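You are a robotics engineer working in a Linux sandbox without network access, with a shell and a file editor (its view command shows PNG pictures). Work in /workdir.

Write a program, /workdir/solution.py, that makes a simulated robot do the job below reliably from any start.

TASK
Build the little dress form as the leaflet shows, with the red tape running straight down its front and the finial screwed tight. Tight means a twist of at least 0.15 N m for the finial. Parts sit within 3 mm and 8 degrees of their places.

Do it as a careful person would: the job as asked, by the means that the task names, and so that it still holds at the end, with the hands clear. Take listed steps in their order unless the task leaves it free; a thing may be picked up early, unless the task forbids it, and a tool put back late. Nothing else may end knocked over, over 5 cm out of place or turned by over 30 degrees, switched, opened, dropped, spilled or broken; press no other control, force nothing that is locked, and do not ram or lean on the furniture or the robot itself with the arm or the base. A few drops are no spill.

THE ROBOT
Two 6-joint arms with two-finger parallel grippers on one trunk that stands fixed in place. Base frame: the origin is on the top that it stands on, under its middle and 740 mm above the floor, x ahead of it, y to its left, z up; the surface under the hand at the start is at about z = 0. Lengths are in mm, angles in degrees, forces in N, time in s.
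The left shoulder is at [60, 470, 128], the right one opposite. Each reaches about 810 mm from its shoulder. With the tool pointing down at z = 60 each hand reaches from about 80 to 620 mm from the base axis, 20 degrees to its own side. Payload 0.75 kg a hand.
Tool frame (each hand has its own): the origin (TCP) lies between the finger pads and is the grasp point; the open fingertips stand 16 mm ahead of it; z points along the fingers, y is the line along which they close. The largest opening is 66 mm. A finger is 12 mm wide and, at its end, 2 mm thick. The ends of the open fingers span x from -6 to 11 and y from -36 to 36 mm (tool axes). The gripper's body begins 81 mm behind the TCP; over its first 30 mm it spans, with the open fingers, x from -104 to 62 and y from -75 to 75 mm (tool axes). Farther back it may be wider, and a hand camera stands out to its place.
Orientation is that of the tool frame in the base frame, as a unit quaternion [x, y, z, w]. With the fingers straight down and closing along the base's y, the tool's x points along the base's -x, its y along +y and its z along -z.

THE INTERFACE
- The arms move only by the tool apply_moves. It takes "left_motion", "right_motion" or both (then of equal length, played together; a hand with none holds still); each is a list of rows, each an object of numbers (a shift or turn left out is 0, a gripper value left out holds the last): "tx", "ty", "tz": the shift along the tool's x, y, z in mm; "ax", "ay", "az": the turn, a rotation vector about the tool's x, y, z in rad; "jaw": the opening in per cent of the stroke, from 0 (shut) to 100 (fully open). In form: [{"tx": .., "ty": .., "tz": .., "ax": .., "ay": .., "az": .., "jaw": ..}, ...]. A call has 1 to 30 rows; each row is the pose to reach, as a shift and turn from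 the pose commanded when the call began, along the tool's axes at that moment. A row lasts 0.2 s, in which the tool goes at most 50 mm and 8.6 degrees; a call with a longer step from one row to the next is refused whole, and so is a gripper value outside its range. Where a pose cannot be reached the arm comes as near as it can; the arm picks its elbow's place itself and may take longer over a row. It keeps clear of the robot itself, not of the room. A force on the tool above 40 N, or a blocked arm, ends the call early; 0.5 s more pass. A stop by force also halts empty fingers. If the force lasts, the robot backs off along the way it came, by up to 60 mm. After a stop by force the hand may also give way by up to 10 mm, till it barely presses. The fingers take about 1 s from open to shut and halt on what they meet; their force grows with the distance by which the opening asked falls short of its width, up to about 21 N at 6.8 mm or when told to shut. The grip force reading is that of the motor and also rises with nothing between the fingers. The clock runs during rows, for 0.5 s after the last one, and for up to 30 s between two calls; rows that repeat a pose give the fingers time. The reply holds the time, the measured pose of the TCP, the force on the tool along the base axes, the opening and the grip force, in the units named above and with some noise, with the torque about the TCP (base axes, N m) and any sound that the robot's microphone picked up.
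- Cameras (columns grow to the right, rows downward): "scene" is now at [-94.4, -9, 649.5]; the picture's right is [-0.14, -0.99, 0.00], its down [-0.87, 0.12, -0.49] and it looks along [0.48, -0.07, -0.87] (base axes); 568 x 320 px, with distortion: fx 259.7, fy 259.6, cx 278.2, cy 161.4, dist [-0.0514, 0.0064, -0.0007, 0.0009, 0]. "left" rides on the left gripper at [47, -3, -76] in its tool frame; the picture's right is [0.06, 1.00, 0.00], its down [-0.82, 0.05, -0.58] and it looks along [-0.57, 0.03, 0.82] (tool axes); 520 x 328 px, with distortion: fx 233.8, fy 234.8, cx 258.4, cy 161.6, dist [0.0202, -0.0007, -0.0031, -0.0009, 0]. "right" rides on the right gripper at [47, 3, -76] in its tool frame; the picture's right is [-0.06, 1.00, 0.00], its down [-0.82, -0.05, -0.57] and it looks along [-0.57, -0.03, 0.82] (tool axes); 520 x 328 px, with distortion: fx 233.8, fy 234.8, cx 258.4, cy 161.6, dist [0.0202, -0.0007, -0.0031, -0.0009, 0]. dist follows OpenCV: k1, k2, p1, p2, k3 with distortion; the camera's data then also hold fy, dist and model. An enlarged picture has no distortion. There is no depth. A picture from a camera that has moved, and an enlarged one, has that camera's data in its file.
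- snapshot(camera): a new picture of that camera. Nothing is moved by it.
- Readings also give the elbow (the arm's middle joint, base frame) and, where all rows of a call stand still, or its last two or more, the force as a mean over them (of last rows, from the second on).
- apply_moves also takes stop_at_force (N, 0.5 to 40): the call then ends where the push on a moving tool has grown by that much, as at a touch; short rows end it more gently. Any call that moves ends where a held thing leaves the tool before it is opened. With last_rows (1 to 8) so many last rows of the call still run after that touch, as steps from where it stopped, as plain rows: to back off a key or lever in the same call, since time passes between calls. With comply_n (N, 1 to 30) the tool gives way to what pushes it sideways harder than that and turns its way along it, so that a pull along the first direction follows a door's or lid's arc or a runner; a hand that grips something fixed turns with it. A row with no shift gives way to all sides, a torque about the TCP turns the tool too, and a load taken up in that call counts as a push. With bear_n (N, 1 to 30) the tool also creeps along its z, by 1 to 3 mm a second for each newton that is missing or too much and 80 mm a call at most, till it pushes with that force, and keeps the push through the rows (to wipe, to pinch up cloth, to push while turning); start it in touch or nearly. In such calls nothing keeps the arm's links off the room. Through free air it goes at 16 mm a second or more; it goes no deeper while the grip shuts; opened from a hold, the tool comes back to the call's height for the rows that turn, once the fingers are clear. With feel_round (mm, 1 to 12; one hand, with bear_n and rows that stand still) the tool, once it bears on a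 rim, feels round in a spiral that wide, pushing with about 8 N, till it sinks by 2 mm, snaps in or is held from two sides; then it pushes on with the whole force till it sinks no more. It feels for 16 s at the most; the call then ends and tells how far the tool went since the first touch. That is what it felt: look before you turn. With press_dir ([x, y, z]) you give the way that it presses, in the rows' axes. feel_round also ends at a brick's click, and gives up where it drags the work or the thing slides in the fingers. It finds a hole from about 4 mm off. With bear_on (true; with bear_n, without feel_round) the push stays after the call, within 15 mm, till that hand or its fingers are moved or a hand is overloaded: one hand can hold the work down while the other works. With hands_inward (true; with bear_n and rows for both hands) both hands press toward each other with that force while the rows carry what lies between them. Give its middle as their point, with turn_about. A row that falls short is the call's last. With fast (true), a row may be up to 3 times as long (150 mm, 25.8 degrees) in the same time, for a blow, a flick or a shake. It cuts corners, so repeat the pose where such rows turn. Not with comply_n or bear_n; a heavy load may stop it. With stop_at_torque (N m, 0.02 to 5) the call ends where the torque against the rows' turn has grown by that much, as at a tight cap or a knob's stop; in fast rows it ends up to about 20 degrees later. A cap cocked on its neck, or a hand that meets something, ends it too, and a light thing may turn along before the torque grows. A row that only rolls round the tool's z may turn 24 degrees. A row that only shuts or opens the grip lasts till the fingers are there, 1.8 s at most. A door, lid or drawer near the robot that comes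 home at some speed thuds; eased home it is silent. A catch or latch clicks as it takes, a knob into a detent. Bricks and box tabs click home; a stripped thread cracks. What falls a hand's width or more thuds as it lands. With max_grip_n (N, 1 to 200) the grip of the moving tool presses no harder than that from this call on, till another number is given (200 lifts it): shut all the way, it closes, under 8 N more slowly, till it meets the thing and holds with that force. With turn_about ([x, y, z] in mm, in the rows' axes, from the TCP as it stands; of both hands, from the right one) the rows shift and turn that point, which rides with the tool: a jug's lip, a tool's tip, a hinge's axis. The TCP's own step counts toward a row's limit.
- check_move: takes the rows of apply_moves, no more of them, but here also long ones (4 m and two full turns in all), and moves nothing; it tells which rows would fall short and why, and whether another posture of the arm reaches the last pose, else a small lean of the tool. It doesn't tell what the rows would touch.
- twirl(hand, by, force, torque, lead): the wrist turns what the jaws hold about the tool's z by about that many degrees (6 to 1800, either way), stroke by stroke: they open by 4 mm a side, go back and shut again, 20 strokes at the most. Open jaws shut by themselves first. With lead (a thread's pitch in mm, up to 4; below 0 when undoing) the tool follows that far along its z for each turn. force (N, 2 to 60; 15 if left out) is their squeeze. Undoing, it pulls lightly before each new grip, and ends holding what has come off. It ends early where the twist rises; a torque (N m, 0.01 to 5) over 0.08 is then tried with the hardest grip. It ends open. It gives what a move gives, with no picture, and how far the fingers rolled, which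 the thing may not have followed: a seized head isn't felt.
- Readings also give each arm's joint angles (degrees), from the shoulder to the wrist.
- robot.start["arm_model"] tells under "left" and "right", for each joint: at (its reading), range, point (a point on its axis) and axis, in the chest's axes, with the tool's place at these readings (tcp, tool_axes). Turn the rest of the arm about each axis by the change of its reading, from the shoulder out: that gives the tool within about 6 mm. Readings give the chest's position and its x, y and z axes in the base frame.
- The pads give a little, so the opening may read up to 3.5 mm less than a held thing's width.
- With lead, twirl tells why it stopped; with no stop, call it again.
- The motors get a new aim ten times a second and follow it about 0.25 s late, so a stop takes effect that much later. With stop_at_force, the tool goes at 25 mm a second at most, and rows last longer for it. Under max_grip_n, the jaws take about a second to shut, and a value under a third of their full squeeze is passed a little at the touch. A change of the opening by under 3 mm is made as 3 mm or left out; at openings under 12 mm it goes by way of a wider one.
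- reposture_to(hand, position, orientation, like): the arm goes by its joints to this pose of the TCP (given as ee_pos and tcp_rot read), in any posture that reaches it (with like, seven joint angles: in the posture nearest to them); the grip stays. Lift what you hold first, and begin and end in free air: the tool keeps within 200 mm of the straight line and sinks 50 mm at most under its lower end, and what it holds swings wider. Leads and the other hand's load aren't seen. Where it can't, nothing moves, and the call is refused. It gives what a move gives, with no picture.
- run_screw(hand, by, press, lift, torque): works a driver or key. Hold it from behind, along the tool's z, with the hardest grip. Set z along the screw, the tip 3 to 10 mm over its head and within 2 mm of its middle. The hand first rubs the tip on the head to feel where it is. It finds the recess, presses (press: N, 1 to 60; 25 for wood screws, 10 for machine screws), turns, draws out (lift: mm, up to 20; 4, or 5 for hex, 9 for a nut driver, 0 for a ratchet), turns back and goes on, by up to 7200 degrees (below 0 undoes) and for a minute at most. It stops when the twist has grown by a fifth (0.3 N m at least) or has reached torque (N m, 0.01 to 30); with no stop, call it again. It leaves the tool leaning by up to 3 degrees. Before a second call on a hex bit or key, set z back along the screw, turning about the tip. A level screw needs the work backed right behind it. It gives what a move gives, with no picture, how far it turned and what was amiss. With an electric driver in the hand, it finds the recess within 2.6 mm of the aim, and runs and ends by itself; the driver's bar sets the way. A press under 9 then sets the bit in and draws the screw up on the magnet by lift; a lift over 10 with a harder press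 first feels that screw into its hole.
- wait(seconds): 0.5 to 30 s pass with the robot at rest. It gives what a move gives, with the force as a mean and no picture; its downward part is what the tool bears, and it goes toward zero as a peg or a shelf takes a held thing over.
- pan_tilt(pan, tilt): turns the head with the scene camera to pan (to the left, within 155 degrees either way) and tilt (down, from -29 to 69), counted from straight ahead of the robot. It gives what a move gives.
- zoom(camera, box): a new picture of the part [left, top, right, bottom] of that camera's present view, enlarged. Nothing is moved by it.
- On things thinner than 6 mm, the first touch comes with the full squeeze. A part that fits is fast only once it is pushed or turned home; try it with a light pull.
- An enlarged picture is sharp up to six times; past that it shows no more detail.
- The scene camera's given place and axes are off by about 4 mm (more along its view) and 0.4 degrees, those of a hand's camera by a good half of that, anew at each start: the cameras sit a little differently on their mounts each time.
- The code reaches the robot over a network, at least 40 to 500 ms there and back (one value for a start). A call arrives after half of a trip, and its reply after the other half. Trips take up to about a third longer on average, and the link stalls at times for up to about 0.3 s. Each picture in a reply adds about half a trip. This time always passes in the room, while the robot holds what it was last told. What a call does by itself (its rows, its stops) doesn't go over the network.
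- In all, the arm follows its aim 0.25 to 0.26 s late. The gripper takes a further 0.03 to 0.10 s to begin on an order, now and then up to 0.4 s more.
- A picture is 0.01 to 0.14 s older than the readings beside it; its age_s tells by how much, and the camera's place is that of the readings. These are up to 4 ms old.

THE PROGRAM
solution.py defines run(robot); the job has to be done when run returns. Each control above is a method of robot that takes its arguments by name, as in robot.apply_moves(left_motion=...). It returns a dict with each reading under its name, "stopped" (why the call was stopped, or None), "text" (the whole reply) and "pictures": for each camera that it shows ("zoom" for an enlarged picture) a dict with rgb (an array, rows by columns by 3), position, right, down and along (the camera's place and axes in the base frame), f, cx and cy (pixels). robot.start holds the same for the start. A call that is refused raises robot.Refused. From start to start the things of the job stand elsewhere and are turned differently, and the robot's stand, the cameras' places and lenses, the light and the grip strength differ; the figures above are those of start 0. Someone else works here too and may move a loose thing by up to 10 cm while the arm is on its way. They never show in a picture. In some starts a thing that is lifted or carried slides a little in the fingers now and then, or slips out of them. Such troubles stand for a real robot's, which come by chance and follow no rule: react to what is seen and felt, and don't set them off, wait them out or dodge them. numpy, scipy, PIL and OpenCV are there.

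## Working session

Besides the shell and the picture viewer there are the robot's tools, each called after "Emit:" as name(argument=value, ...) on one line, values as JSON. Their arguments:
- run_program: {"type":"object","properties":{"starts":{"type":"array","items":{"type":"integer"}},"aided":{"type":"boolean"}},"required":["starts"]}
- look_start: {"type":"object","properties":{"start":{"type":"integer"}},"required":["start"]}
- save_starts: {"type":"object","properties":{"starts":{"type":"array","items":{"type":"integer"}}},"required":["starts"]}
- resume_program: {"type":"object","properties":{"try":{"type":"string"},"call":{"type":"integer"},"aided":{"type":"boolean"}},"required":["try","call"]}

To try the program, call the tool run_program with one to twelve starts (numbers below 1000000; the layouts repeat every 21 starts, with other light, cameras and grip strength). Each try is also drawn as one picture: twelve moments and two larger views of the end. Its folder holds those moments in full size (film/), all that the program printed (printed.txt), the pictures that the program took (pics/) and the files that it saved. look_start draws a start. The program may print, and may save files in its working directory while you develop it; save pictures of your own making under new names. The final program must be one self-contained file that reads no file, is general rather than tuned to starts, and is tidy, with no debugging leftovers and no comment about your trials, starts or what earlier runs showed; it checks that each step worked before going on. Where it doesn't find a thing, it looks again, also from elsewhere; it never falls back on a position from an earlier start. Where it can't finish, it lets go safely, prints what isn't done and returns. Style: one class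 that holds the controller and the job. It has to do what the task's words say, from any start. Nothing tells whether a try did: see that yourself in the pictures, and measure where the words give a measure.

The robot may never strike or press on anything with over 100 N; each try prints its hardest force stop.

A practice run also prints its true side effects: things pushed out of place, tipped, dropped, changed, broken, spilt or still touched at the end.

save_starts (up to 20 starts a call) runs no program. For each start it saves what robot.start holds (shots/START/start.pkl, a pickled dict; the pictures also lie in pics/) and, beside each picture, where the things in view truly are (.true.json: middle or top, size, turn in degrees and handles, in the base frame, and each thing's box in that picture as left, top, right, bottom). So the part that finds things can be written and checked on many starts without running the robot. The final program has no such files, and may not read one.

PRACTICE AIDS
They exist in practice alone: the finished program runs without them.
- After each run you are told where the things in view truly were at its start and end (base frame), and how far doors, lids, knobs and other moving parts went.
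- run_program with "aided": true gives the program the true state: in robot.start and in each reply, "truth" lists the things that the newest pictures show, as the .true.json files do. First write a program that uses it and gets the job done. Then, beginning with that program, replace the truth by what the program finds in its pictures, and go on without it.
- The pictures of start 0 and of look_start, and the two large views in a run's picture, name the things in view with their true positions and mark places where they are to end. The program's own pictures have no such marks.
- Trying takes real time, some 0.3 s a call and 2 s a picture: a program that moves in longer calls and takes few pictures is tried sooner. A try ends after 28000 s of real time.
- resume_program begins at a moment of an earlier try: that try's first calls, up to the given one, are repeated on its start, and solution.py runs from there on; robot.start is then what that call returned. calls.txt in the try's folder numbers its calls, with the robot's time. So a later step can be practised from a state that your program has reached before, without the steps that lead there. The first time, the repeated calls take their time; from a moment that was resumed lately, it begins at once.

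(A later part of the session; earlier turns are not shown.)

View /workdir/pics/t.png

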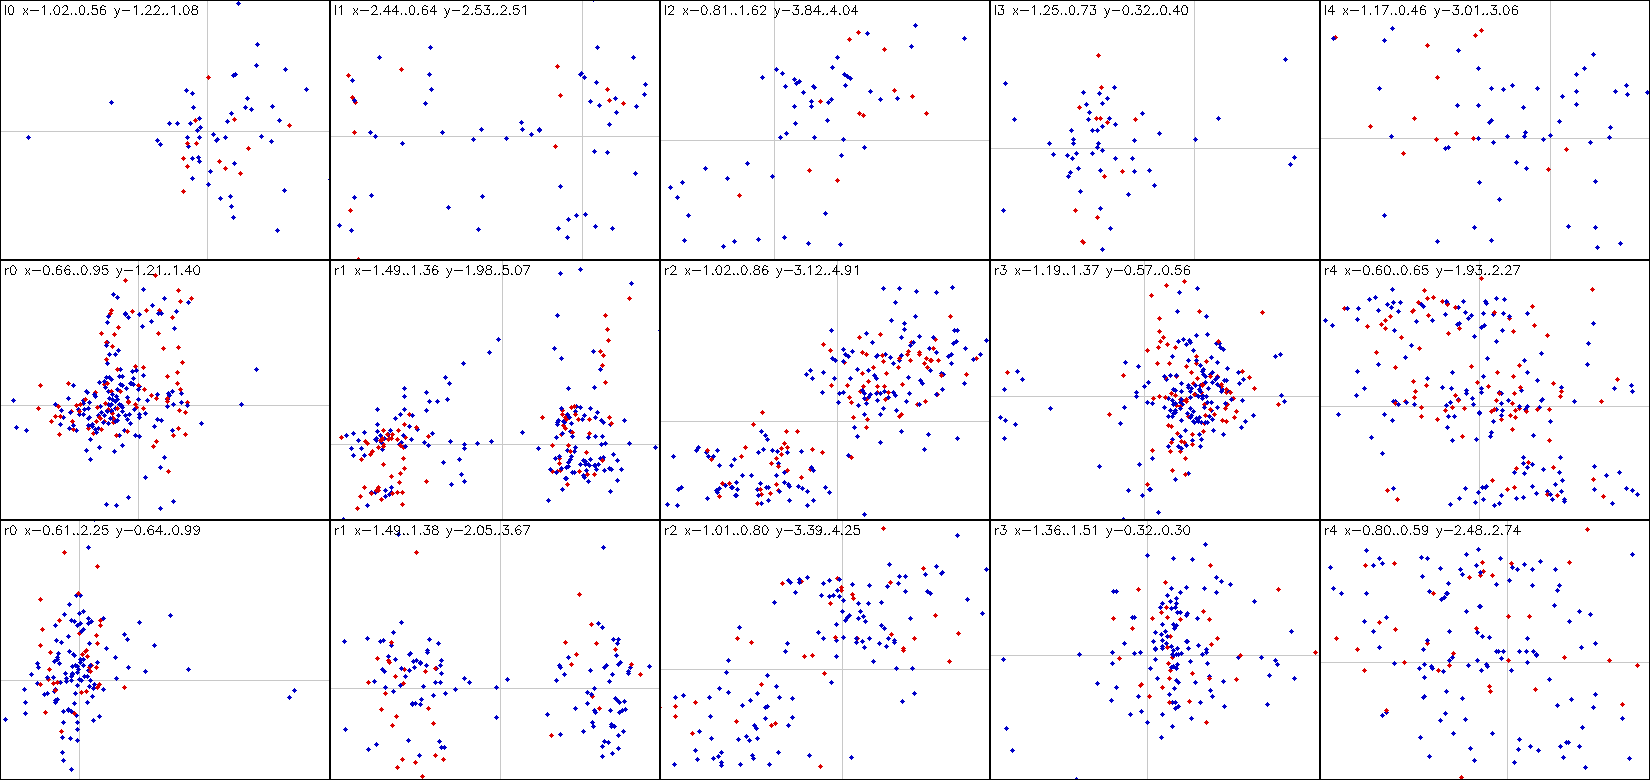

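```bash
cd /workdir/dev; ls; ls src; wc -l src/* dbg.py; ls /workdir; cat mk.sh show.sh state.py
```

```text
base.py
c1.py
c2.py
dbg.py
e1.py
e10.py
e2.py
e3.py
e4.py
e5.py
e6.py
e7.py
e8.py
e9.py
f1.py
f2.py
k1.py
k2.py
k3.py
kin.pkl
lib.py
m1.py
m2.py
mk.sh
mont.py
params.pkl
r1.py
s1.py
s2.py
s3.py
s4.py
shapes2.pkl
show.sh
smoke.py
src
src_old1
state.py
t1.py
vis0.py
a_geom.py
b_shapes.py
c_vision.py
d_room.py
e_core.py
f_job.py
g_build.py
  137 src/a_geom.py
   49 src/b_shapes.py
  418 src/c_vision.py
  100 src/d_room.py
  443 src/e_core.py
  191 src/f_job.py
  320 src/g_build.py
   85 dbg.py
 1743 total
dev
pics
runs
shots
solution.py
start0
#!/bin/bash
cd /workdir/dev; cat src/[a-y]_*.py "$@" > ../solution.py; python3 -m py_compile ../solution.py && rm -rf ../__pycache__
#!/bin/bash
# condensed log of a run
grep -v '^   \[' /workdir/runs/$1/log.txt | cut -c1-${2:-200}
"""state.py RUN CALL -> st.py holding that saved state"""
import pickle,sys
S=pickle.load(open(f'/workdir/runs/{sys.argv[1]}/states.pkl','rb'))
if len(sys.argv)<3: print(list(S))
else: open('/workdir/dev/st.py','w').write('STATE=%r\n'%S[int(sys.argv[2])])
```

```bash
cd /workdir/dev; cat src/a_*.py src/b_*.py src/d_*.py
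```

```text
"""Builds the little dress form: foot, column, hem plate, body sections, neck, cap and finial.

Every part is found by fitting its outline to the pictures. One Kalman filter holds the places of
the parts together with the errors of the arms and cameras, so that each look also calibrates the
robot. Lengths are in mm and angles in radians.
"""
from types import SimpleNamespace as Record

import cv2
import numpy as np
from scipy.sparse.csgraph import dijkstra

DEG = np.pi / 180
HANDS = ("left", "right")
inv = np.linalg.inv
norm = np.linalg.norm


# ------------------------------------------------------------------ poses
def pose(turn=None, place=(0, 0, 0)):
    T = np.eye(4)
    if turn is not None:
        T[:3, :3] = turn
    T[:3, 3] = place
    return T


def shift(x=0.0, y=0.0, z=0.0):
    return pose(None, (x, y, z))


def spin(axis, angle):
    """Rotation matrices about the x, y or z axis (0, 1 or 2)."""
    i, j = (axis + 1) % 3, (axis + 2) % 3
    R = np.zeros(np.shape(angle) + (3, 3))
    R[..., axis, axis] = 1
    R[..., i, i] = R[..., j, j] = np.cos(angle)
    R[..., j, i] = np.sin(angle)
    R[..., i, j] = -R[..., j, i]
    return R


def turn(axis, angle):
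    return pose(spin(axis, angle))


def nudge(step):
    """The pose for a shift and a rotation vector."""
    return pose(cv2.Rodrigues(np.array(step[3:], float))[0], step[:3])


def step_of(T):
    return np.concatenate([T[:3, 3], cv2.Rodrigues(np.ascontiguousarray(T[:3, :3]))[0][:, 0]])


def between(A, B):
    """The step from pose A to pose B, in A's axes."""
    return step_of(inv(A) @ B)


def carry(T, points):
    return points @ T[:3, :3].T + T[:3, 3]


def heading(T):
    return np.arctan2(T[1, 0], T[0, 0])


def wrap(angle):
    return (angle + np.pi) % (2 * np.pi) - np.pi


def spread(across, along, lean, roll):
    """Covariance of a pose: mm in x and y, mm in z, degrees about x and y, degrees about z."""
    return np.diag(np.square([across, across, along, lean * DEG, lean * DEG, roll * DEG]))


def quaternion_matrix(quaternion):
    x, y, z, w = np.array(quaternion) / norm(quaternion)
    K = np.array([[0, -z, y], [z, 0, -x], [-y, x, 0]])
    return np.eye(3) + 2 * w * K + 2 * K @ K


# ------------------------------------------------------------------ the arm
UPPER_ARM = np.array([59.55, 0.0, 300.0])
FOREARM = 300.0
WRIST_TO_TCP = 199.8
LOWEST = np.array([-168, -95, 26, -110, 15, -171]) * DEG
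HIGHEST = np.array([168, 66, 165, 110, 121, 171]) * DEG
FINGERS_DOWN = turn(1, np.pi)


def links(shoulder, q):
    """Axes and origin of the upper arm, the forearm and the tool, for one or many postures."""
    waist = spin(2, q[..., 0])
    upper = waist @ spin(1, q[..., 1])
    fore = waist @ spin(1, q[..., 1] + q[..., 2]) @ spin(2, q[..., 3])
    tool = fore @ spin(1, q[..., 4]) @ spin(2, q[..., 5])
    elbow = shoulder + upper @ UPPER_ARM
    tcp = elbow + FOREARM * fore[..., 2] + WRIST_TO_TCP * tool[..., 2]
    return (upper, shoulder + 0 * elbow), (fore, elbow), (tool, tcp)


def forward(shoulder, q):
    return pose(*links(shoulder, q)[2])


def backward(shoulder, T):
    """The elbow-up joint angles for a tool pose; out of reach, the arm comes out stretched."""
    x, y, z = T[:3, 3] - WRIST_TO_TCP * T[:3, 2] - shoulder
    upper, offset = norm(UPPER_ARM), np.arctan2(UPPER_ARM[0], UPPER_ARM[2])
    cosine = (x * x + y * y + z * z - upper ** 2 - FOREARM ** 2) / (2 * upper * FOREARM)
    bend = np.arccos(np.clip(cosine, -1, 1))
    lift = np.arctan2(np.hypot(x, y), z)
    lift -= np.arctan2(FOREARM * np.sin(bend), upper + FOREARM * np.cos(bend))
    waist = np.arctan2(y, x)
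    M = (spin(2, waist) @ spin(1, lift + bend)).T @ T[:3, :3]
    return np.array([waist, lift - offset, bend + offset, np.arctan2(M[1, 2], M[0, 2]),
                     np.arccos(np.clip(M[2, 2], -1, 1)), np.arctan2(M[2, 1], -M[2, 0])])


def paced(shoulder, run, pace):
    """Rows along a run of postures that start and end gently and go about pace mm at most."""
    axes, places = links(shoulder, run)[2]
    turns = norm(np.diff(axes, axis=0), axis=(1, 2)) / np.sqrt(2)
    lengths = np.maximum(norm(np.diff(places, axis=0), axis=1), turns * 350)
    gone = np.concatenate([[0], np.cumsum(lengths + 1e-6)])
    count = int(gone[-1] / pace) + 1
    speeds = np.concatenate([[0.3, 0.7], np.ones(count - 1), [0.6, 0.3, 0.1]]) if count > 1 else np.ones(1)
    marks = np.cumsum(speeds) / speeds.sum() * gone[-1]
    return np.array([np.interp(marks, gone, joint) for joint in run.T]).T


def within_limits(q, margin=0.0):
    return bool(np.all(q > LOWEST + margin) and np.all(q < HIGHEST - margin))


# ------------------------------------------------------------------ the parts
# A profile lists rings from the bottom up: height, half length, half width, offset of the ring's
# middle along y, and the length over which its corner is rounded. The tape lies on the -y side.
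def turned(*rings):
    return [(z, r, r, 0, cut) for z, r, cut in rings], 2.0


def tenon(z):
    return [(z, 9.9, 5.9, 0, 0), (z + 11, 9.9, 5.9, 0, 1)], 14.0


PROFILES = {
    "foot": [turned((0.9, 61.7, 0.5), (9.3, 61.6, 0.8), (11.9, 57.5, 0.5), (15.5, 54.5, 0.8),
                    (18.7, 25.6, 0.5), (22, 24, 0.8)), tenon(22)],
    "column": [turned((0, 16.9, 1), (14, 16.9, 1), (16.8, 11.4, 0.5), (25.6, 13.3, 4), (39.6, 10, 0.5),
                      (42.6, 15.9, 1), (52, 15.9, 1)), tenon(52)],
    "hem": [([(0, 43.7, 28.8, 0, 1), (16, 43.7, 28.8, 0, 1)], 2.0), tenon(16)],
    "hip": [([(0, 41, 26.7, 1.2, 0.8), (9.6, 41.8, 27.2, 1.4, 5), (19.2, 42, 27.3, 1.4, 5),
              (28.8, 40.9, 26.6, 1.2, 5), (38.4, 38.3, 25.2, 0.9, 5), (48, 35.3, 23.3, 0.4, 0.8)], 2.3),
            tenon(48)],
    "waist": [([(0, 35.2, 23.3, 0.4, 0.8), (8, 31.9, 21.7, 0.1, 4), (16, 29.6, 20.8, -0.2, 4),
                (24, 28.9, 20.7, -0.3, 4), (32, 29.7, 21.1, -0.5, 4), (40, 32, 21.6, -0.7, 0.8)], 2.3),
              tenon(40)],
    "bust": [([(0, 32, 21.6, -0.6, 0.8), (7.6, 33.4, 23.4, -1.4, 4), (15.2, 34.8, 24.8, -2.1, 4),
               (22.8, 36.1, 25.5, -2.2, 4), (30.4, 37.3, 24.9, -1.5, 4), (38, 38.9, 23.6, -0.7, 0.8)], 2.3),
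             tenon(38)],
    "shoulder": [([(0, 38.9, 23.5, -0.9, 0.8), (7, 41.8, 22.4, -0.3, 4), (13.8, 44.6, 20.6, -0.1, 4),
                   (17.7, 44.6, 19.3, 0.1, 4), (20.7, 43.1, 18.2, 0.3, 4), (23.7, 37.9, 16.9, 0.3, 4),
                   (26.6, 32.1, 15.9, 0.3, 4), (29.6, 23.6, 15.1, 0.1, 4), (32, 15, 13.5, 0, 4)], 2.3),
                 turned((32, 2.8, 0), (66, 2.8, 0.5))],
    "neck": [turned((0, 13, 0.8), (18, 13, 0.8)), turned((18, 3.6, 0), (18.05, 3.6, 0))],
    "cap": [turned((0, 15.9, 1.5), (9, 15.9, 2)), turned((9, 3.7, 0), (9.05, 3.7, 0))],
    "finial": [turned((0, 9.5, 0.3), (3.5, 9.5, 0.3), (4.5, 13.3, 1), (17.5, 13.3, 1), (24, 7.1, 1),
                      (26.5, 2.4, 0.5), (29, 0.8, 0.5))],
}
FINGER_PROFILE = [(-68, 26, 16, 14, 0), (-39, 20.5, 10.5, 8.5, 0), (19.5, 7, 3, 1, 0)], 12.0
PARTS = tuple(PROFILES)
TAPED = ("hip", "waist", "bust", "shoulder")
ROUND = ("neck", "cap", "finial")
TENONED = ("column", "hem", "hip", "waist", "bust")
# How high on a part the fingertips take it, and how far over its seat it meets the tenon or rod.
GRIP_HEIGHT = {"column": 53.3, "hem": 17.3, "hip": 49.3, "waist": 41.3, "bust": 39.3, "shoulder": 36,
               "neck": 3.5, "cap": 1.5, "finial": 5}
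BODY_GRIPS = {"column": (47, 26), "hem": (8,), "hip": (18,), "waist": (6,), "bust": (20,), "shoulder": (8,),
              "neck": (9,), "cap": (4.5,), "finial": (11,)}
ENTRY = {"column": 11, "hem": 11, "hip": 11, "waist": 11, "bust": 11, "shoulder": 11,
         "neck": 34, "cap": 16, "finial": 7}
DARK = ("foot", "column", "hem", "cap", "finial")
LEAFLET_WIDTH, LEAFLET_LENGTH, LEAFLET_LEAN = 420, 297, 27 * DEG
# ------------------------------------------------------------------ room for the arm
# The arm is a set of balls (x, y, z, radius) on its links; obstacles are upright prisms with
# rounded corners (pose of the middle, half sizes of the flat core, corner radius, half height).
UPPER_BALLS = np.array([(0, 0, 130, 36), (0, 0, 200, 36), (10, 0, 270, 42), (60, 0, 300, 45)], float)
FORE_BALLS = np.array([(0, 0, 60, 36), (0, 0, 115, 34), (0, 0, 170, 38), (0, 0, 220, 50),
                       (0, 0, 260, 50), (0, 0, 300, 44)], float)
HAND_BALLS = np.array([(0, 0, -158, 40), (0, 0, -118, 36), (0, 28, -93, 31), (0, -28, -93, 31),
                       (0, 55, -93, 31), (0, -55, -93, 31), (-48, 0, -115, 26), (-80, 0, -112, 34),
                       (47, 0, -86, 18)], float)
FINGER_BALLS = np.array([(3, 1, 11, 6), (3, 2, 2, 8), (3, 4, -10, 11), (3, 7, -28, 16),
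                         (3, 12, -54, 23)], float)
TIP = np.array([2.9, 0, 16.5])
REACH_OF_ROOM = 660
HEAD_AXIS = -160
BODY_BALLS = len(UPPER_BALLS) + len(FORE_BALLS) + len(HAND_BALLS)


def prism(T, core, radius, half_height):
    return Record(into=inv(T), size=np.array([*core, radius, half_height], float))


def pillar(x, y, radius, height):
    return prism(shift(x, y, height / 2), (0, 0), radius, height / 2)


def part_prisms(name, T):
    found = []
    for solid in SOLIDS[name]:
        a, b, h = (solid.high - solid.low) / 2
        found.append(prism(T @ shift(*(solid.high + solid.low) / 2), (a - min(a, b), 0), b, h))
    return found


def part_balls(name):
    """Balls that fill a carried part, in its own frame."""
    a, b, _ = SOLIDS[name][0].high
    radius = min(b, BODY_HEIGHT[name] / 2, 12)
    around = np.linspace(0, 2 * np.pi, 8, endpoint=False)
    return np.array([((a - radius) * np.cos(t), (b - radius) * np.sin(t), z, radius + 2)
                     for t in around for z in {radius, BODY_HEIGHT[name] - radius}])


def stand_prisms(shoulders):
    """The head's post and the arms' pedestals."""
    found = [pillar(0, 0, 52, 45), pillar(0, 0, 35, 100),
             prism(shift(-80, 0, 370) @ turn(1, -16.5 * DEG), (0, 0), 20, 300)]
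    for x, y, _ in shoulders:
        found += [pillar(x, y, 125, 34), pillar(x, y, 105, 88),
                  prism(shift(x - 130, y, 40), (60, 35), 25, 40)]
    return found


def leaflet_prisms(T):
    sheet = T @ turn(0, -LEAFLET_LEAN) @ shift(z=LEAFLET_LENGTH / 2)
    half = LEAFLET_WIDTH / 2
    return [prism(sheet, (half, 0), 8, LEAFLET_LENGTH / 2), prism(T @ shift(0, 150, 130), (half, 40), 8, 130),
            prism(T @ shift(0, 90, 50), (half, 35), 8, 50)]


def gaps(balls, prisms):
    """Distance of each ball from the nearest prism."""
    into, size = np.array([p.into for p in prisms]), np.array([p.size for p in prisms])
    local = abs(np.einsum("pij,...j->...pi", into[:, :3, :3], balls[..., :3]) + into[:, :3, 3])
    side = norm(np.maximum(local[..., :2] - size[:, :2], 0), axis=-1) - size[:, 2]
    top = local[..., 2] - size[:, 3]
    distance = np.hypot(np.maximum(side, 0), np.maximum(top, 0)) + np.minimum(np.maximum(side, top), 0)
    return distance.min(-1) - balls[..., 3]


def tool_turn(azimuth, lean):
    """Fingers down, the camera looking toward the azimuth, then leaning that way."""
    return turn(2, azimuth) @ turn(1, -lean) @ FINGERS_DOWN


def upright(T):
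    return T[2, 2] > np.cos(20 * DEG)


def grips(name, standing):
    """Tool poses in a part's frame: from above by its tenon or rod, and if it lies, also by its body."""
    found, any_way = [], range(0, 360, 15)
    for azimuth in (0, 90, 180, 270) if name in TENONED else any_way:
        crosswise = name in TENONED and azimuth % 180 > 0
        width = 20 if crosswise else 2 * SOLIDS[name][name not in ROUND].high[1]
        for lean in range(-30, 31, 10) if standing else range(-50, 51, 10):
            tool = (shift(z=GRIP_HEIGHT[name] + 4.7 * abs(np.sin(lean * DEG)))
                    @ tool_turn(azimuth * DEG, lean * DEG) @ shift(*-TIP))
            if standing or name in TAPED:
                found.append(Record(tool=tool, width=width, cost=abs(lean) / 10 + 2 * crosswise,
                                    kind=(azimuth * (name not in ROUND), lean)))
    for height in () if standing else BODY_GRIPS[name]:
        for azimuth in any_way if name in ROUND + ("column",) else (0, 180):
            for lean in range(-180, 180, 10):
                for depth in (2, 7):
                    tool = shift(z=height) @ tool_turn(azimuth * DEG, lean * DEG) @ shift(*(0, 0, depth) - TIP)
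                    found.append(Record(tool=tool, width=2 * SOLIDS[name][0].high[1],
                                        cost=abs(lean) / 10 - depth / 7, kind=None))
    return found
```

```bash
cd /workdir/dev; cat src/c_*.py
```

```text
def loft(profile, power):
    """Surface points and normals of a solid whose level sections are superellipses."""
    profile = np.array(profile, float)
    rings, cuts = profile[:, :4], profile[:, 4]
    sides = np.diff(rings, axis=0)
    lengths = np.concatenate([[99], np.hypot(sides[:, 0], sides[:, 1]), [99]])
    ways = np.vstack([[0, 1, 1, 0], sides / lengths[1:-1, None], [0, -1, -1, 0]])
    rows, slopes, creases = [], [], []
    for k, ring in enumerate(rings):
        cut = min(cuts[k], lengths[k] / 2, lengths[k + 1] / 2)
        before, after = ways[k], ways[k + 1]
        if k:
            rows += list(np.linspace(rows[-1], ring - cut * before, int(lengths[k] / 2.5) + 2)[1:-1])
            slopes += [before] * (len(rows) - len(slopes))
        if before[:2] @ after[:2] < np.cos(24 * DEG) and cuts[k] < 3:
            creases.append(len(rows) + 2)
        for t in np.linspace(0, 1, 5):
            rows.append(ring - cut * (1 - t) ** 2 * before + cut * t ** 2 * after)
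            slopes.append((1 - t) * before + t * after)
    rows, slopes = np.array(rows), np.array(slopes)
    angle = np.linspace(0, 2 * np.pi, 96 if rings[:, 1].max() > 12 else 48, endpoint=False)
    radius = (abs(np.cos(angle)) ** power + abs(np.sin(angle)) ** power) ** (-1 / power)
    u, v = radius * np.cos(angle), radius * np.sin(angle)
    du, dv = -np.sign(v) * abs(v) ** (power - 1), np.sign(u) * abs(u) ** (power - 1)

    def sweep(table):
        z, a, b, c = table.T[:, :, None]
        return np.stack([a * u, c + b * v, z + 0 * u], -1).reshape(-1, 3)

    points = sweep(rows)
    round_way = np.stack([rows[:, 1:2] * du, rows[:, 2:3] * dv, 0 * rows[:, :1] * u], -1).reshape(-1, 3)
    normals = np.cross(round_way, sweep(slopes))
    index = np.arange(len(points)).reshape(len(rows), -1)
    pairs = np.vstack([np.c_[index[:-1].ravel(), index[1:].ravel()],
                       np.c_[index[1:-1].ravel(), np.roll(index[1:-1], 1, 1).ravel()]])
    return Record(rows=rows, power=power, points=points, round_way=round_way, pairs=pairs,
                  normals=normals / norm(normals, axis=1, keepdims=True),
                  creases=index[creases].ravel(), low=points.min(0), high=points.max(0))


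SOLIDS = {name: [loft(*profile) for profile in PROFILES[name]] for name in PARTS}
FINGER = loft(*FINGER_PROFILE)
BODY_HEIGHT = {name: PROFILES[name][0][0][-1][0] for name in PARTS}
FULL_HEIGHT = {name: SOLIDS[name][-1].high[2] for name in PARTS}


def inside(solid, points, margin):
    """Which points lie deeper in the solid than the margin."""
    z = points[..., 2]
    a, b, c = (np.interp(z, solid.rows[:, 0], solid.rows[:, i]) for i in (1, 2, 3))
    u = abs(points[..., 0]) / np.maximum(a - margin, 0.01)
    v = abs(points[..., 1] - c) / np.maximum(b - margin, 0.01)
    level = (z > solid.low[2] + 0.6 * margin) & (z < solid.high[2] - 0.6 * margin)
    return level & (u ** solid.power + v ** solid.power < 1)


def hidden_by(solid, T, points):
    """Which points, in the camera's frame, the solid at pose T hides."""
    local, eye = carry(inv(T), points), inv(T)[:3, 3]
    ray = (eye - local) / norm(eye - local, axis=1, keepdims=True) + 1e-9
    walls = np.stack([(solid.low - local) / ray, (solid.high - local) / ray])
    near, far = np.maximum(walls.min(0).max(1), 0.8), walls.max(0).min(1)
    hit = far > near
    if hit.any():
        depth = near[hit, None] + (far - near)[hit, None] * np.linspace(0, 1, 24) ** 1.5
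        hit[hit] = inside(solid, local[hit, None] + depth[..., None] * ray[hit, None], 0.4).any(1)
    return hit


# ------------------------------------------------------------------ pictures
def view_of(picture):
    """An undistorted picture with its lens."""
    rgb, f, centre = picture["rgb"], picture["f"], np.array([picture["cx"], picture["cy"]])
    if picture.get("dist") is not None:
        lens = np.array([[f, 0, centre[0]], [0, picture.get("fy", f), centre[1]], [0, 0, 1]])
        plain = np.array([[f, 0, centre[0]], [0, f, centre[1]], [0, 0, 1]])
        maps = cv2.initUndistortRectifyMap(lens, np.array(picture["dist"], float), None, plain,
                                           rgb.shape[1::-1], cv2.CV_32FC1)
        rgb = cv2.remap(rgb, *maps, cv2.INTER_CUBIC, borderMode=cv2.BORDER_REPLICATE)
    return Record(rgb=rgb, image=cv2.GaussianBlur(rgb.astype(np.float32), (0, 0), 0.8), f=f,
                  centre=centre, size=np.array(rgb.shape[1::-1]), edge_maps={},
                  solids=[], balls=np.zeros((0, 4)))


def camera_pose(picture):
    U, _, V = np.linalg.svd(np.c_[picture["right"], picture["down"], picture["along"]])
    return pose(U @ V, picture["position"])


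def pixels(view, points):
    return view.centre + view.f * points[..., :2] / np.maximum(points[..., 2:], 1)


def sample(image, places):
    places = places.astype(np.float32)
    return cv2.remap(image, places[..., 0], places[..., 1], cv2.INTER_LINEAR,
                     borderMode=cv2.BORDER_REPLICATE)


def tones(colours):
    """Brightness and two hues, on scales where equal steps make equally clear edges."""
    r, g, b = np.moveaxis(np.log(colours + 12), -1, 0)
    return np.stack([(r + g + b) / 3, 4 * (r - g), 2 * (b - g)], -1)


def visible(view, name, T, points):
    """Which points of a part at pose T the camera sees, away from where it meets other parts."""
    points = carry(T, points)
    at = pixels(view, points)
    seen = (points[:, 2] > 20) & (at > 4).all(1) & (at < view.size - 5).all(1)
    for solid in SOLIDS[name]:
        seen[seen] = ~hidden_by(solid, T, points[seen])
    for owner, solid, place in view.solids:
        if owner != name and seen.any():
            seen[seen] = ~(hidden_by(solid, place, points[seen])
                           | inside(solid, carry(inv(place), points[seen]), -2.0))
    ray = points / norm(points, axis=1, keepdims=True)
    along = np.clip(ray @ view.balls[:, :3].T, 0, norm(points, axis=1, keepdims=True))
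    miss = norm(along[..., None] * ray[:, None] - view.balls[:, :3], axis=2)
    return seen & (miss > view.balls[:, 3]).all(1)


def outline(view, name, T, gap=4):
    """The visible silhouette and creases of a part at pose T in the camera's frame."""
    eye = inv(T)[:3, 3]
    rims, creases = [], []
    for solid in SOLIDS[name]:
        facing = ((eye - solid.points) * solid.normals).sum(1)
        i, j = solid.pairs[facing[solid.pairs].prod(1) < 0].T
        share = (facing[i] / (facing[i] - facing[j]))[:, None]
        both = np.c_[solid.points, solid.normals]
        rims.append(np.c_[both[i] * (1 - share) + both[j] * share, np.ones(len(i))])
        k = solid.creases[facing[solid.creases] > 0]
        across = np.cross(solid.round_way[k], eye - solid.points[k])
        creases.append(np.c_[solid.points[k], across, np.zeros(len(k))])
    edges = np.vstack(rims + creases)
    edges = edges[visible(view, name, T, edges[:, :3])]
    at = pixels(view, carry(T, edges[:, :3]))
    rim = edges[:, 6] > 0
    apart = rim | (norm(at[:, None] - at[rim], axis=2).min(1, initial=99) > 3)
    keep = np.flatnonzero(apart)[np.unique((at[apart] // gap) @ [1, 4096], return_index=True)[1]]
    points, normals, at = edges[keep, :3], edges[keep, 3:6], at[keep]
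    across = (normals @ T[:3, :3].T)[:, :2]
    length = norm(across, axis=1, keepdims=True) + 1e-9
    scale = view.f / carry(T, points)[:, 2]
    slope = normals * scale[:, None] / length
    return Record(points=points, at=at, across=across / length, rim=rim[keep], scale=scale,
                  jacobian=np.c_[slope, np.cross(points, slope)])


def find_edges(view, edges, reach):
    """For each outline point, the offset and strength of the best edge across it."""
    steps = np.arange(-np.ceil(reach) - 2, np.ceil(reach) + 3)
    line = edges.at[:, None] + steps[:, None] * edges.across[:, None]
    along = (edges.across[:, ::-1] * [1, -1])[:, None]
    colours = sum(sample(view.image, line + k * along) for k in (-1.5, 0, 1.5)) / 3
    shades = tones(colours)
    strength = norm(shades[:, 3:-1] - shades[:, 1:-3], axis=2)
    rise = norm(colours[:, 2:] - colours[:, :-2], axis=2)
    peak = (rise[:, 1:-1] >= rise[:, :-2]) & (rise[:, 1:-1] >= rise[:, 2:])
    score = peak * np.sqrt(np.minimum(strength, 0.6)) * np.exp(-0.75 * (steps[2:-2] / reach) ** 2)
    row, best = np.arange(len(score)), score.argmax(1)
    a, b, c = (rise[row, best + k] for k in range(3))
    offset = steps[2:-2][best] + np.clip(0.5 * (a - c) / np.minimum(a - 2 * b + c, -1e-3), -0.5, 0.5)
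    return offset, strength[row, best] * peak[row, best]


def edge_map(view, blur):
    """Edge strength in eight directions."""
    if blur not in view.edge_maps:
        shades = tones(cv2.GaussianBlur(view.image, (0, 0), blur))
        gx, gy = (cv2.Sobel(shades, -1, *order) * blur / 3 for order in ((1, 0), (0, 1)))
        steep = [norm(gx * np.cos(a) + gy * np.sin(a), axis=2) for a in np.arange(8) * np.pi / 8]
        view.edge_maps[blur] = np.clip(np.array(steep) - np.roll(steep, 4, axis=0), 0, 0.3)
    return view.edge_maps[blur]


def search(view, edges, T, doubt):
    """The pose within the doubt about T that lays the outline best on the picture's edges."""
    random = np.random.default_rng(0)
    root = np.linalg.cholesky(doubt + 1e-12 * np.eye(6))
    some = slice(None, None, max(1, len(edges.points) // 70))
    points = edges.points[some]
    way = np.round(np.arctan2(*edges.across[some].T[::-1]) * 8 / np.pi).astype(int) % 8
    best = np.zeros((1, 6))
    for count, width, blur, keep in ((2500, 1.4, 3.5, 25), (60, 0.3, 2, 6), (100, 0.12, 1.2, 1)):
        draws = np.repeat(best, count, axis=0)
        draws[1:] += width * random.standard_normal(draws[1:].shape)
        steps = draws @ root.T
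        moved = points + steps[:, None, :3] + np.cross(steps[:, None, 3:], points)
        at = np.clip(np.round(pixels(view, carry(T, moved))).astype(int), 0, view.size - 1)
        score = edge_map(view, blur)[way, at[..., 1], at[..., 0]].mean(1)
        best = draws[np.argsort(-score * np.exp(-0.006 * (draws ** 2).sum(1)))[:keep]]
    return T @ nudge(root @ best[0])


def fit_part(view, name, expected, doubt):
    """Fits a part's outline. Gives its pose, that pose's covariance and the share of edges found."""
    T, edges = expected, outline(view, name, expected)
    if len(edges.points) < 20:
        return None
    if ((edges.jacobian @ doubt) * edges.jacobian).sum(1).mean() > 2.0 ** 2:
        T = search(view, edges, T, doubt)
    prior = np.zeros((7, 7))
    prior[:6, :6] = inv(doubt + spread(0.3, 0.3, 0.3, 0.3))
    prior[6, 6] = 0.15 ** -2
    for reach in (5, 3.5, 2.5, 2.5):
        edges = outline(view, name, T)
        if len(edges.points) < 20:
            return None
        offset, strength = find_edges(view, edges, reach)
        # The seventh unknown is a swelling of the silhouette; neighbouring points err together.
        J = np.c_[edges.jacobian, edges.scale * edges.rim]
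        noise = np.square(np.where(edges.rim, 0.15, 0.4) * edges.scale) + 0.25 ** 2
        trust = np.clip((strength - 0.04) / 0.12, 0, 1) * min(0.3, 25 / len(J)) / noise
        step, drawn = np.zeros(7), np.append(between(expected, T), 0)
        for share in (1, 0.7, 0.5, 0.4):
            weight = trust / (1 + ((offset - J @ step) / (reach * share)) ** 2) ** 2
            information = J.T @ (weight[:, None] * J)
            step = np.linalg.solve(information + prior, J.T @ (weight * offset) - prior @ drawn)
        T = T @ nudge(step[:6])
    found = (abs(offset - J @ step) < np.maximum(1.0, 0.4 * edges.scale)) & (strength > 0.06)
    # The pictures' own verdict, with the pull of the expected pose taken out again.
    loose = prior.copy()
    loose[:6, :6] = inv(spread(20, 20, 20, 20))
    covariance = inv(information + loose)
    free = covariance @ (J.T @ (weight * offset) - information @ step)
    return Record(pose=T, measured=T @ nudge(free[:6]), covariance=covariance[:6, :6], edges=edges,
                  share=np.average(found, weights=np.where(edges.rim, 1, 0.3)), count=int(found.sum()))


# ------------------------------------------------------------------ finding things by their colour
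def materials(view):
    """Masks of what each pixel shows, judged against the green of the table."""
    r, g, b = np.moveaxis(np.log(view.image + 4), -1, 0)
    shades = np.stack([g, r - g, b - g], -1)
    greenness = shades[..., 1] + 0.5 * shades[..., 2]
    lit = (view.image[..., 1] > 50) & (shades[..., 1] < np.percentile(shades[..., 1], 40))
    table = lit & (greenness <= np.percentile(greenness[lit], 60)) if lit.any() else ~lit
    light, red, blue = np.moveaxis(shades - np.median(shades[table], axis=0), -1, 0)
    warm = (red > 0.115) & (red - 1.2 * blue > 0.14)
    other = ~warm & ((red > 0.115) | (red + blue > 0.14))
    return Record(light=light, red=red, warm=warm, iron=other & (light < -0.35),
                  paper=other & (light > -0.2), table=~warm & ~other, tape=red > 0.62)


def silhouette(view, name, T, shrink=1):
    mask = np.zeros(view.size[::-1] // shrink, np.uint8)
    for solid in SOLIDS[name]:
        rings = solid.points.reshape(len(solid.rows), -1, 3)[:, ::3]
        rings = np.concatenate([rings[:-1:3], rings[-1:]])
        at = np.clip(((pixels(view, carry(T, rings)) + 0.5) / shrink - 0.5) * 8, -3e4, 3e4).astype(np.int32)
        for k in range(len(at) - 1):
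            cv2.fillConvexPoly(mask, cv2.convexHull(at[k:k + 2].reshape(-1, 2)), 1, shift=3)
    return mask


def grown(mask, by):
    by = 2 * int(round(by)) + 1
    return cv2.dilate(mask.astype(np.uint8), cv2.getStructuringElement(cv2.MORPH_ELLIPSE, (by, by))) > 0


def on_level(view, camera, at, height):
    """Where the rays through pixels meet a level."""
    flat = (np.array(at, float) - view.centre) / view.f
    ray = np.concatenate([flat, np.ones_like(flat[..., :1])], -1) @ camera[:3, :3].T
    return camera[:3, 3] + ray * (height - camera[2, 3]) / np.minimum(ray[..., 2:], -1e-3)


def middle_of(name):
    return np.array([0, 0, BODY_HEIGHT[name] / 2])


def resting_poses(name):
    """The ways in which a part can lie on the table, upright first, each with its middle over the origin."""
    points = np.vstack([solid.points[::2] for solid in SOLIDS[name]]) - middle_of(name)
    k = np.arange(1500) + 0.5
    z = k / 750 - 1
    downs = np.c_[np.sqrt(1 - z * z) * np.cos(2.39996 * k), np.sqrt(1 - z * z) * np.sin(2.39996 * k), z]
    heights = (downs @ points.T).max(1)
    found = [np.array([0, 0, -1.0])]
    for i in np.argsort(heights):
        if heights[i] <= heights[downs @ downs[i] > np.cos(12 * DEG)].min():
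            alike = [np.arccos(np.clip(down @ downs[i], -1, 1)) for down in found]
            if name in ROUND:
                alike = [abs(np.arccos(down[2]) - np.arccos(downs[i, 2])) for down in found]
            if min(alike) > 25 * DEG and (downs[i, 2] < 0.99 or name in TENONED[1:]):
                found.append(downs[i])
    poses = []
    for down in found:
        T = turn(1, np.pi - np.arccos(down[2])) @ turn(2, -np.arctan2(down[1], down[0]))
        poses.append(shift(z=(points @ down).max()) @ T @ shift(*-middle_of(name)))
    return poses


RESTING = {name: resting_poses(name) for name in PARTS[1:]} | {"foot": [pose()]}


def match_part(view, camera, stuff, name, point, poses, known):
    """The poses among these, shifted near a point, whose silhouettes cover the part's colour best."""
    shrink, size = 3, tuple(view.size // 3)
    own = (stuff.warm | stuff.iron if name == "foot" else stuff.warm) & ~known
    own, hidden = (cv2.resize(mask[:size[1] * 3, :size[0] * 3].astype(np.float32), size,
                              interpolation=cv2.INTER_AREA) for mask in (own, known))
    scale = view.f / norm(point - camera[:3, 3]) / shrink
    slack = int(14 * scale) + 1
    covered, own = (np.pad(mask, slack) for mask in (own + 0.6 * hidden, own))
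    found = []
    for T in poses:
        middle = carry(T, middle_of(name))
        at = pixels(view, carry(inv(camera), point))
        T = shift(*on_level(view, camera, at, middle[2]) - middle) @ T
        inner = silhouette(view, name, inv(camera) @ T, shrink)
        band = grown(inner, 6 * scale) & (inner == 0)
        overlap = cv2.matchTemplate(covered, inner.astype(np.float32), cv2.TM_CCORR)
        overlap /= inner.sum() + 1 + cv2.matchTemplate(own, band.astype(np.float32), cv2.TM_CCORR)
        _, score, _, best = cv2.minMaxLoc(overlap)
        moved = on_level(view, camera, [at, at + shrink * (np.array(best) - slack)], middle[2])
        found.append((score, shift(*moved[1] - moved[0]) @ T))
    return sorted(found, key=lambda entry: -entry[0])


def likeness(view, stuff, name, fit, known):
    """How well a fitted part agrees with the picture in edges, area and shade: 0 to 1."""
    inner = silhouette(view, name, fit.pose) > 0
    own = stuff.warm | stuff.iron if name == "foot" else stuff.warm
    band = grown(inner, 6 * fit.edges.scale.mean()) & ~inner & ~known
    inner &= ~known
    if not inner.any():
        return 0.0
    overlap = (own & inner).sum() / (inner.sum() + (own & band).sum())
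    around = grown(inner, 20 * fit.edges.scale.mean()) & stuff.table
    light = np.median(stuff.light[inner]) - (np.median(stuff.light[around]) if around.any() else 0)
    shade = light < -0.2 if name in DARK else light > -0.35
    return overlap * fit.share * (1 if shade else 0.5)


def guesses(view, camera, stuff, name, point, rests, known):
    """Fits of a part that rests in one of these ways near a point, as (likeness, pose)."""
    matches = []
    for rest in rests:
        upright = rest[2, 2] > 0.999
        turns = np.arange(24 if not upright else 12 if name in TAPED + ("hem",) else 1) * 15 * DEG
        best = match_part(view, camera, stuff, name, point, [turn(2, a) @ rest for a in turns], known)
        if not upright:
            matches += [(score, T, spread(3, 3, 7, 10)) for score, T in best[:2]]
            continue
        turns = range(0, 180, 30) if name in PARTS[:2] else (0, 180) if name in TAPED else (0,)
        matches += [(best[0][0], best[0][1] @ turn(2, a * DEG), spread(2, 2, 0.5, 0.1 if name in ROUND else 10))
                    for a in turns]
    found = []
    for score, T, doubt in sorted(matches, key=lambda match: -match[0])[:8]:
        fit = fit_part(view, name, inv(camera) @ T, doubt) if score > 0.55 else None
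        if fit:
            found.append((likeness(view, stuff, name, fit, known), camera @ fit.pose))
    return found


def tape_sides(view, stuff, name, T):
    """The share of red along the middle of a section's front and of its back; None where unseen."""
    rows = SOLIDS[name][0].rows
    rows = rows[(rows[:, 0] > 3) & (rows[:, 0] < BODY_HEIGHT[name] - 3)]
    scale = view.f / T[2, 3]
    red = cv2.dilate(stuff.red, np.ones((int(2 * scale) * 2 + 1,) * 2))
    shares = []
    for side in (-1, 1):
        line = np.c_[0 * rows[:, 0], rows[:, 3] + side * rows[:, 2], rows[:, 0]]
        normal = np.gradient(line, axis=0) @ [[0, 0, 0], [0, 0, -side], [0, side, 0]]
        eye = inv(T)[:3, 3] - line
        facing = (normal * eye).sum(1) > 0.2 * norm(normal, axis=1) * norm(eye, axis=1)
        line = line[facing & visible(view, name, T, line)]
        at = pixels(view, carry(T, line))
        clear = len(line) > 4 and norm(at[0] - at[-1]) > 8 and 4 * scale * abs(np.cos(np.arctan2(*eye[0, :2]))) > 2.5
        shares.append(np.mean(sample(red, at[None]) > 0.5) if clear else None)
    return shares


def blobs(view, camera, stuff, known):
    """Places on the table where something of a part's colour lies."""
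    count, labels, stats, centres = cv2.connectedComponentsWithStats((stuff.warm & ~known).astype(np.uint8))
    found = []
    for k in range(1, count):
        point = on_level(view, camera, centres[k], 18)
        area = stats[k, cv2.CC_STAT_AREA] * (norm(point - camera[:3, 3]) / view.f) ** 2
        if 90 < area < 16000 and -200 < point[0] < 520 and abs(point[1]) < 560:
            ring = grown(labels == k, 4) & ~grown(labels == k, 1)
            if stuff.table[ring].mean() > 0.25 or (stuff.iron | known)[ring].mean() > 0.8:
                found.append((-stuff.table[ring].mean() - stuff.iron[ring].mean() / 2, point))
    return [point for _, point in sorted(found, key=lambda entry: entry[0])]


def find_leaflet(view, camera, stuff):
    """The pose of the leaflet's lower edge, with the print facing -y, or None."""
    up = np.array([0, np.sin(LEAFLET_LEAN), np.cos(LEAFLET_LEAN)])
    half, gap = LEAFLET_WIDTH / 2, 7
    pairs = [((x, 0, 0) + gap * up, (x, -gap, 0)) for x in np.linspace(20 - half, half - 20, 14)]
    pairs += [((side * (half - gap), 0, 0) + rise * up, (side * (half + gap), 0, 0) + rise * up)
              for side in (-1, 1) for rise in (12, 28, 44, 60)]
    bright = ((stuff.light > 0.05) & ~stuff.table).astype(np.float32)
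    maps = [np.pad(cv2.GaussianBlur(mask, (0, 0), 1.0), 1) for mask in (bright, stuff.table.astype(np.float32))]
    rim = np.argwhere(grown(stuff.table, 1) & cv2.morphologyEx(bright, cv2.MORPH_OPEN, np.ones((3, 3))).astype(bool))
    places = on_level(view, camera, rim[::3, ::-1], 0)
    tries = np.array([(x, y, a) for x, y, _ in places[abs(places).max(1) < 650] for a in np.arange(90) * 4 * DEG])
    if not len(tries):
        return None
    for _ in range(2):
        points = np.einsum("nij,pkj->npki", spin(2, tries[:, 2]), np.array(pairs))
        points[..., :2] += tries[:, None, None, :2]
        at = np.clip(np.round(pixels(view, carry(inv(camera), points))).astype(int) + 1, 0, view.size + 1)
        score = (maps[0][at[..., 0, 1], at[..., 0, 0]] * maps[1][at[..., 1, 1], at[..., 1, 0]])
        score = score[:, :14].mean(1) * (0.3 + 0.7 * score[:, 14:].mean(1))
        best = tries[score.argmax()]
        tries = best + np.random.default_rng(0).normal(0, (5, 5, 1.5 * DEG), (1500, 3))
    return shift(*best[:2]) @ turn(2, best[2]) if score.max() > 0.33 else None
```

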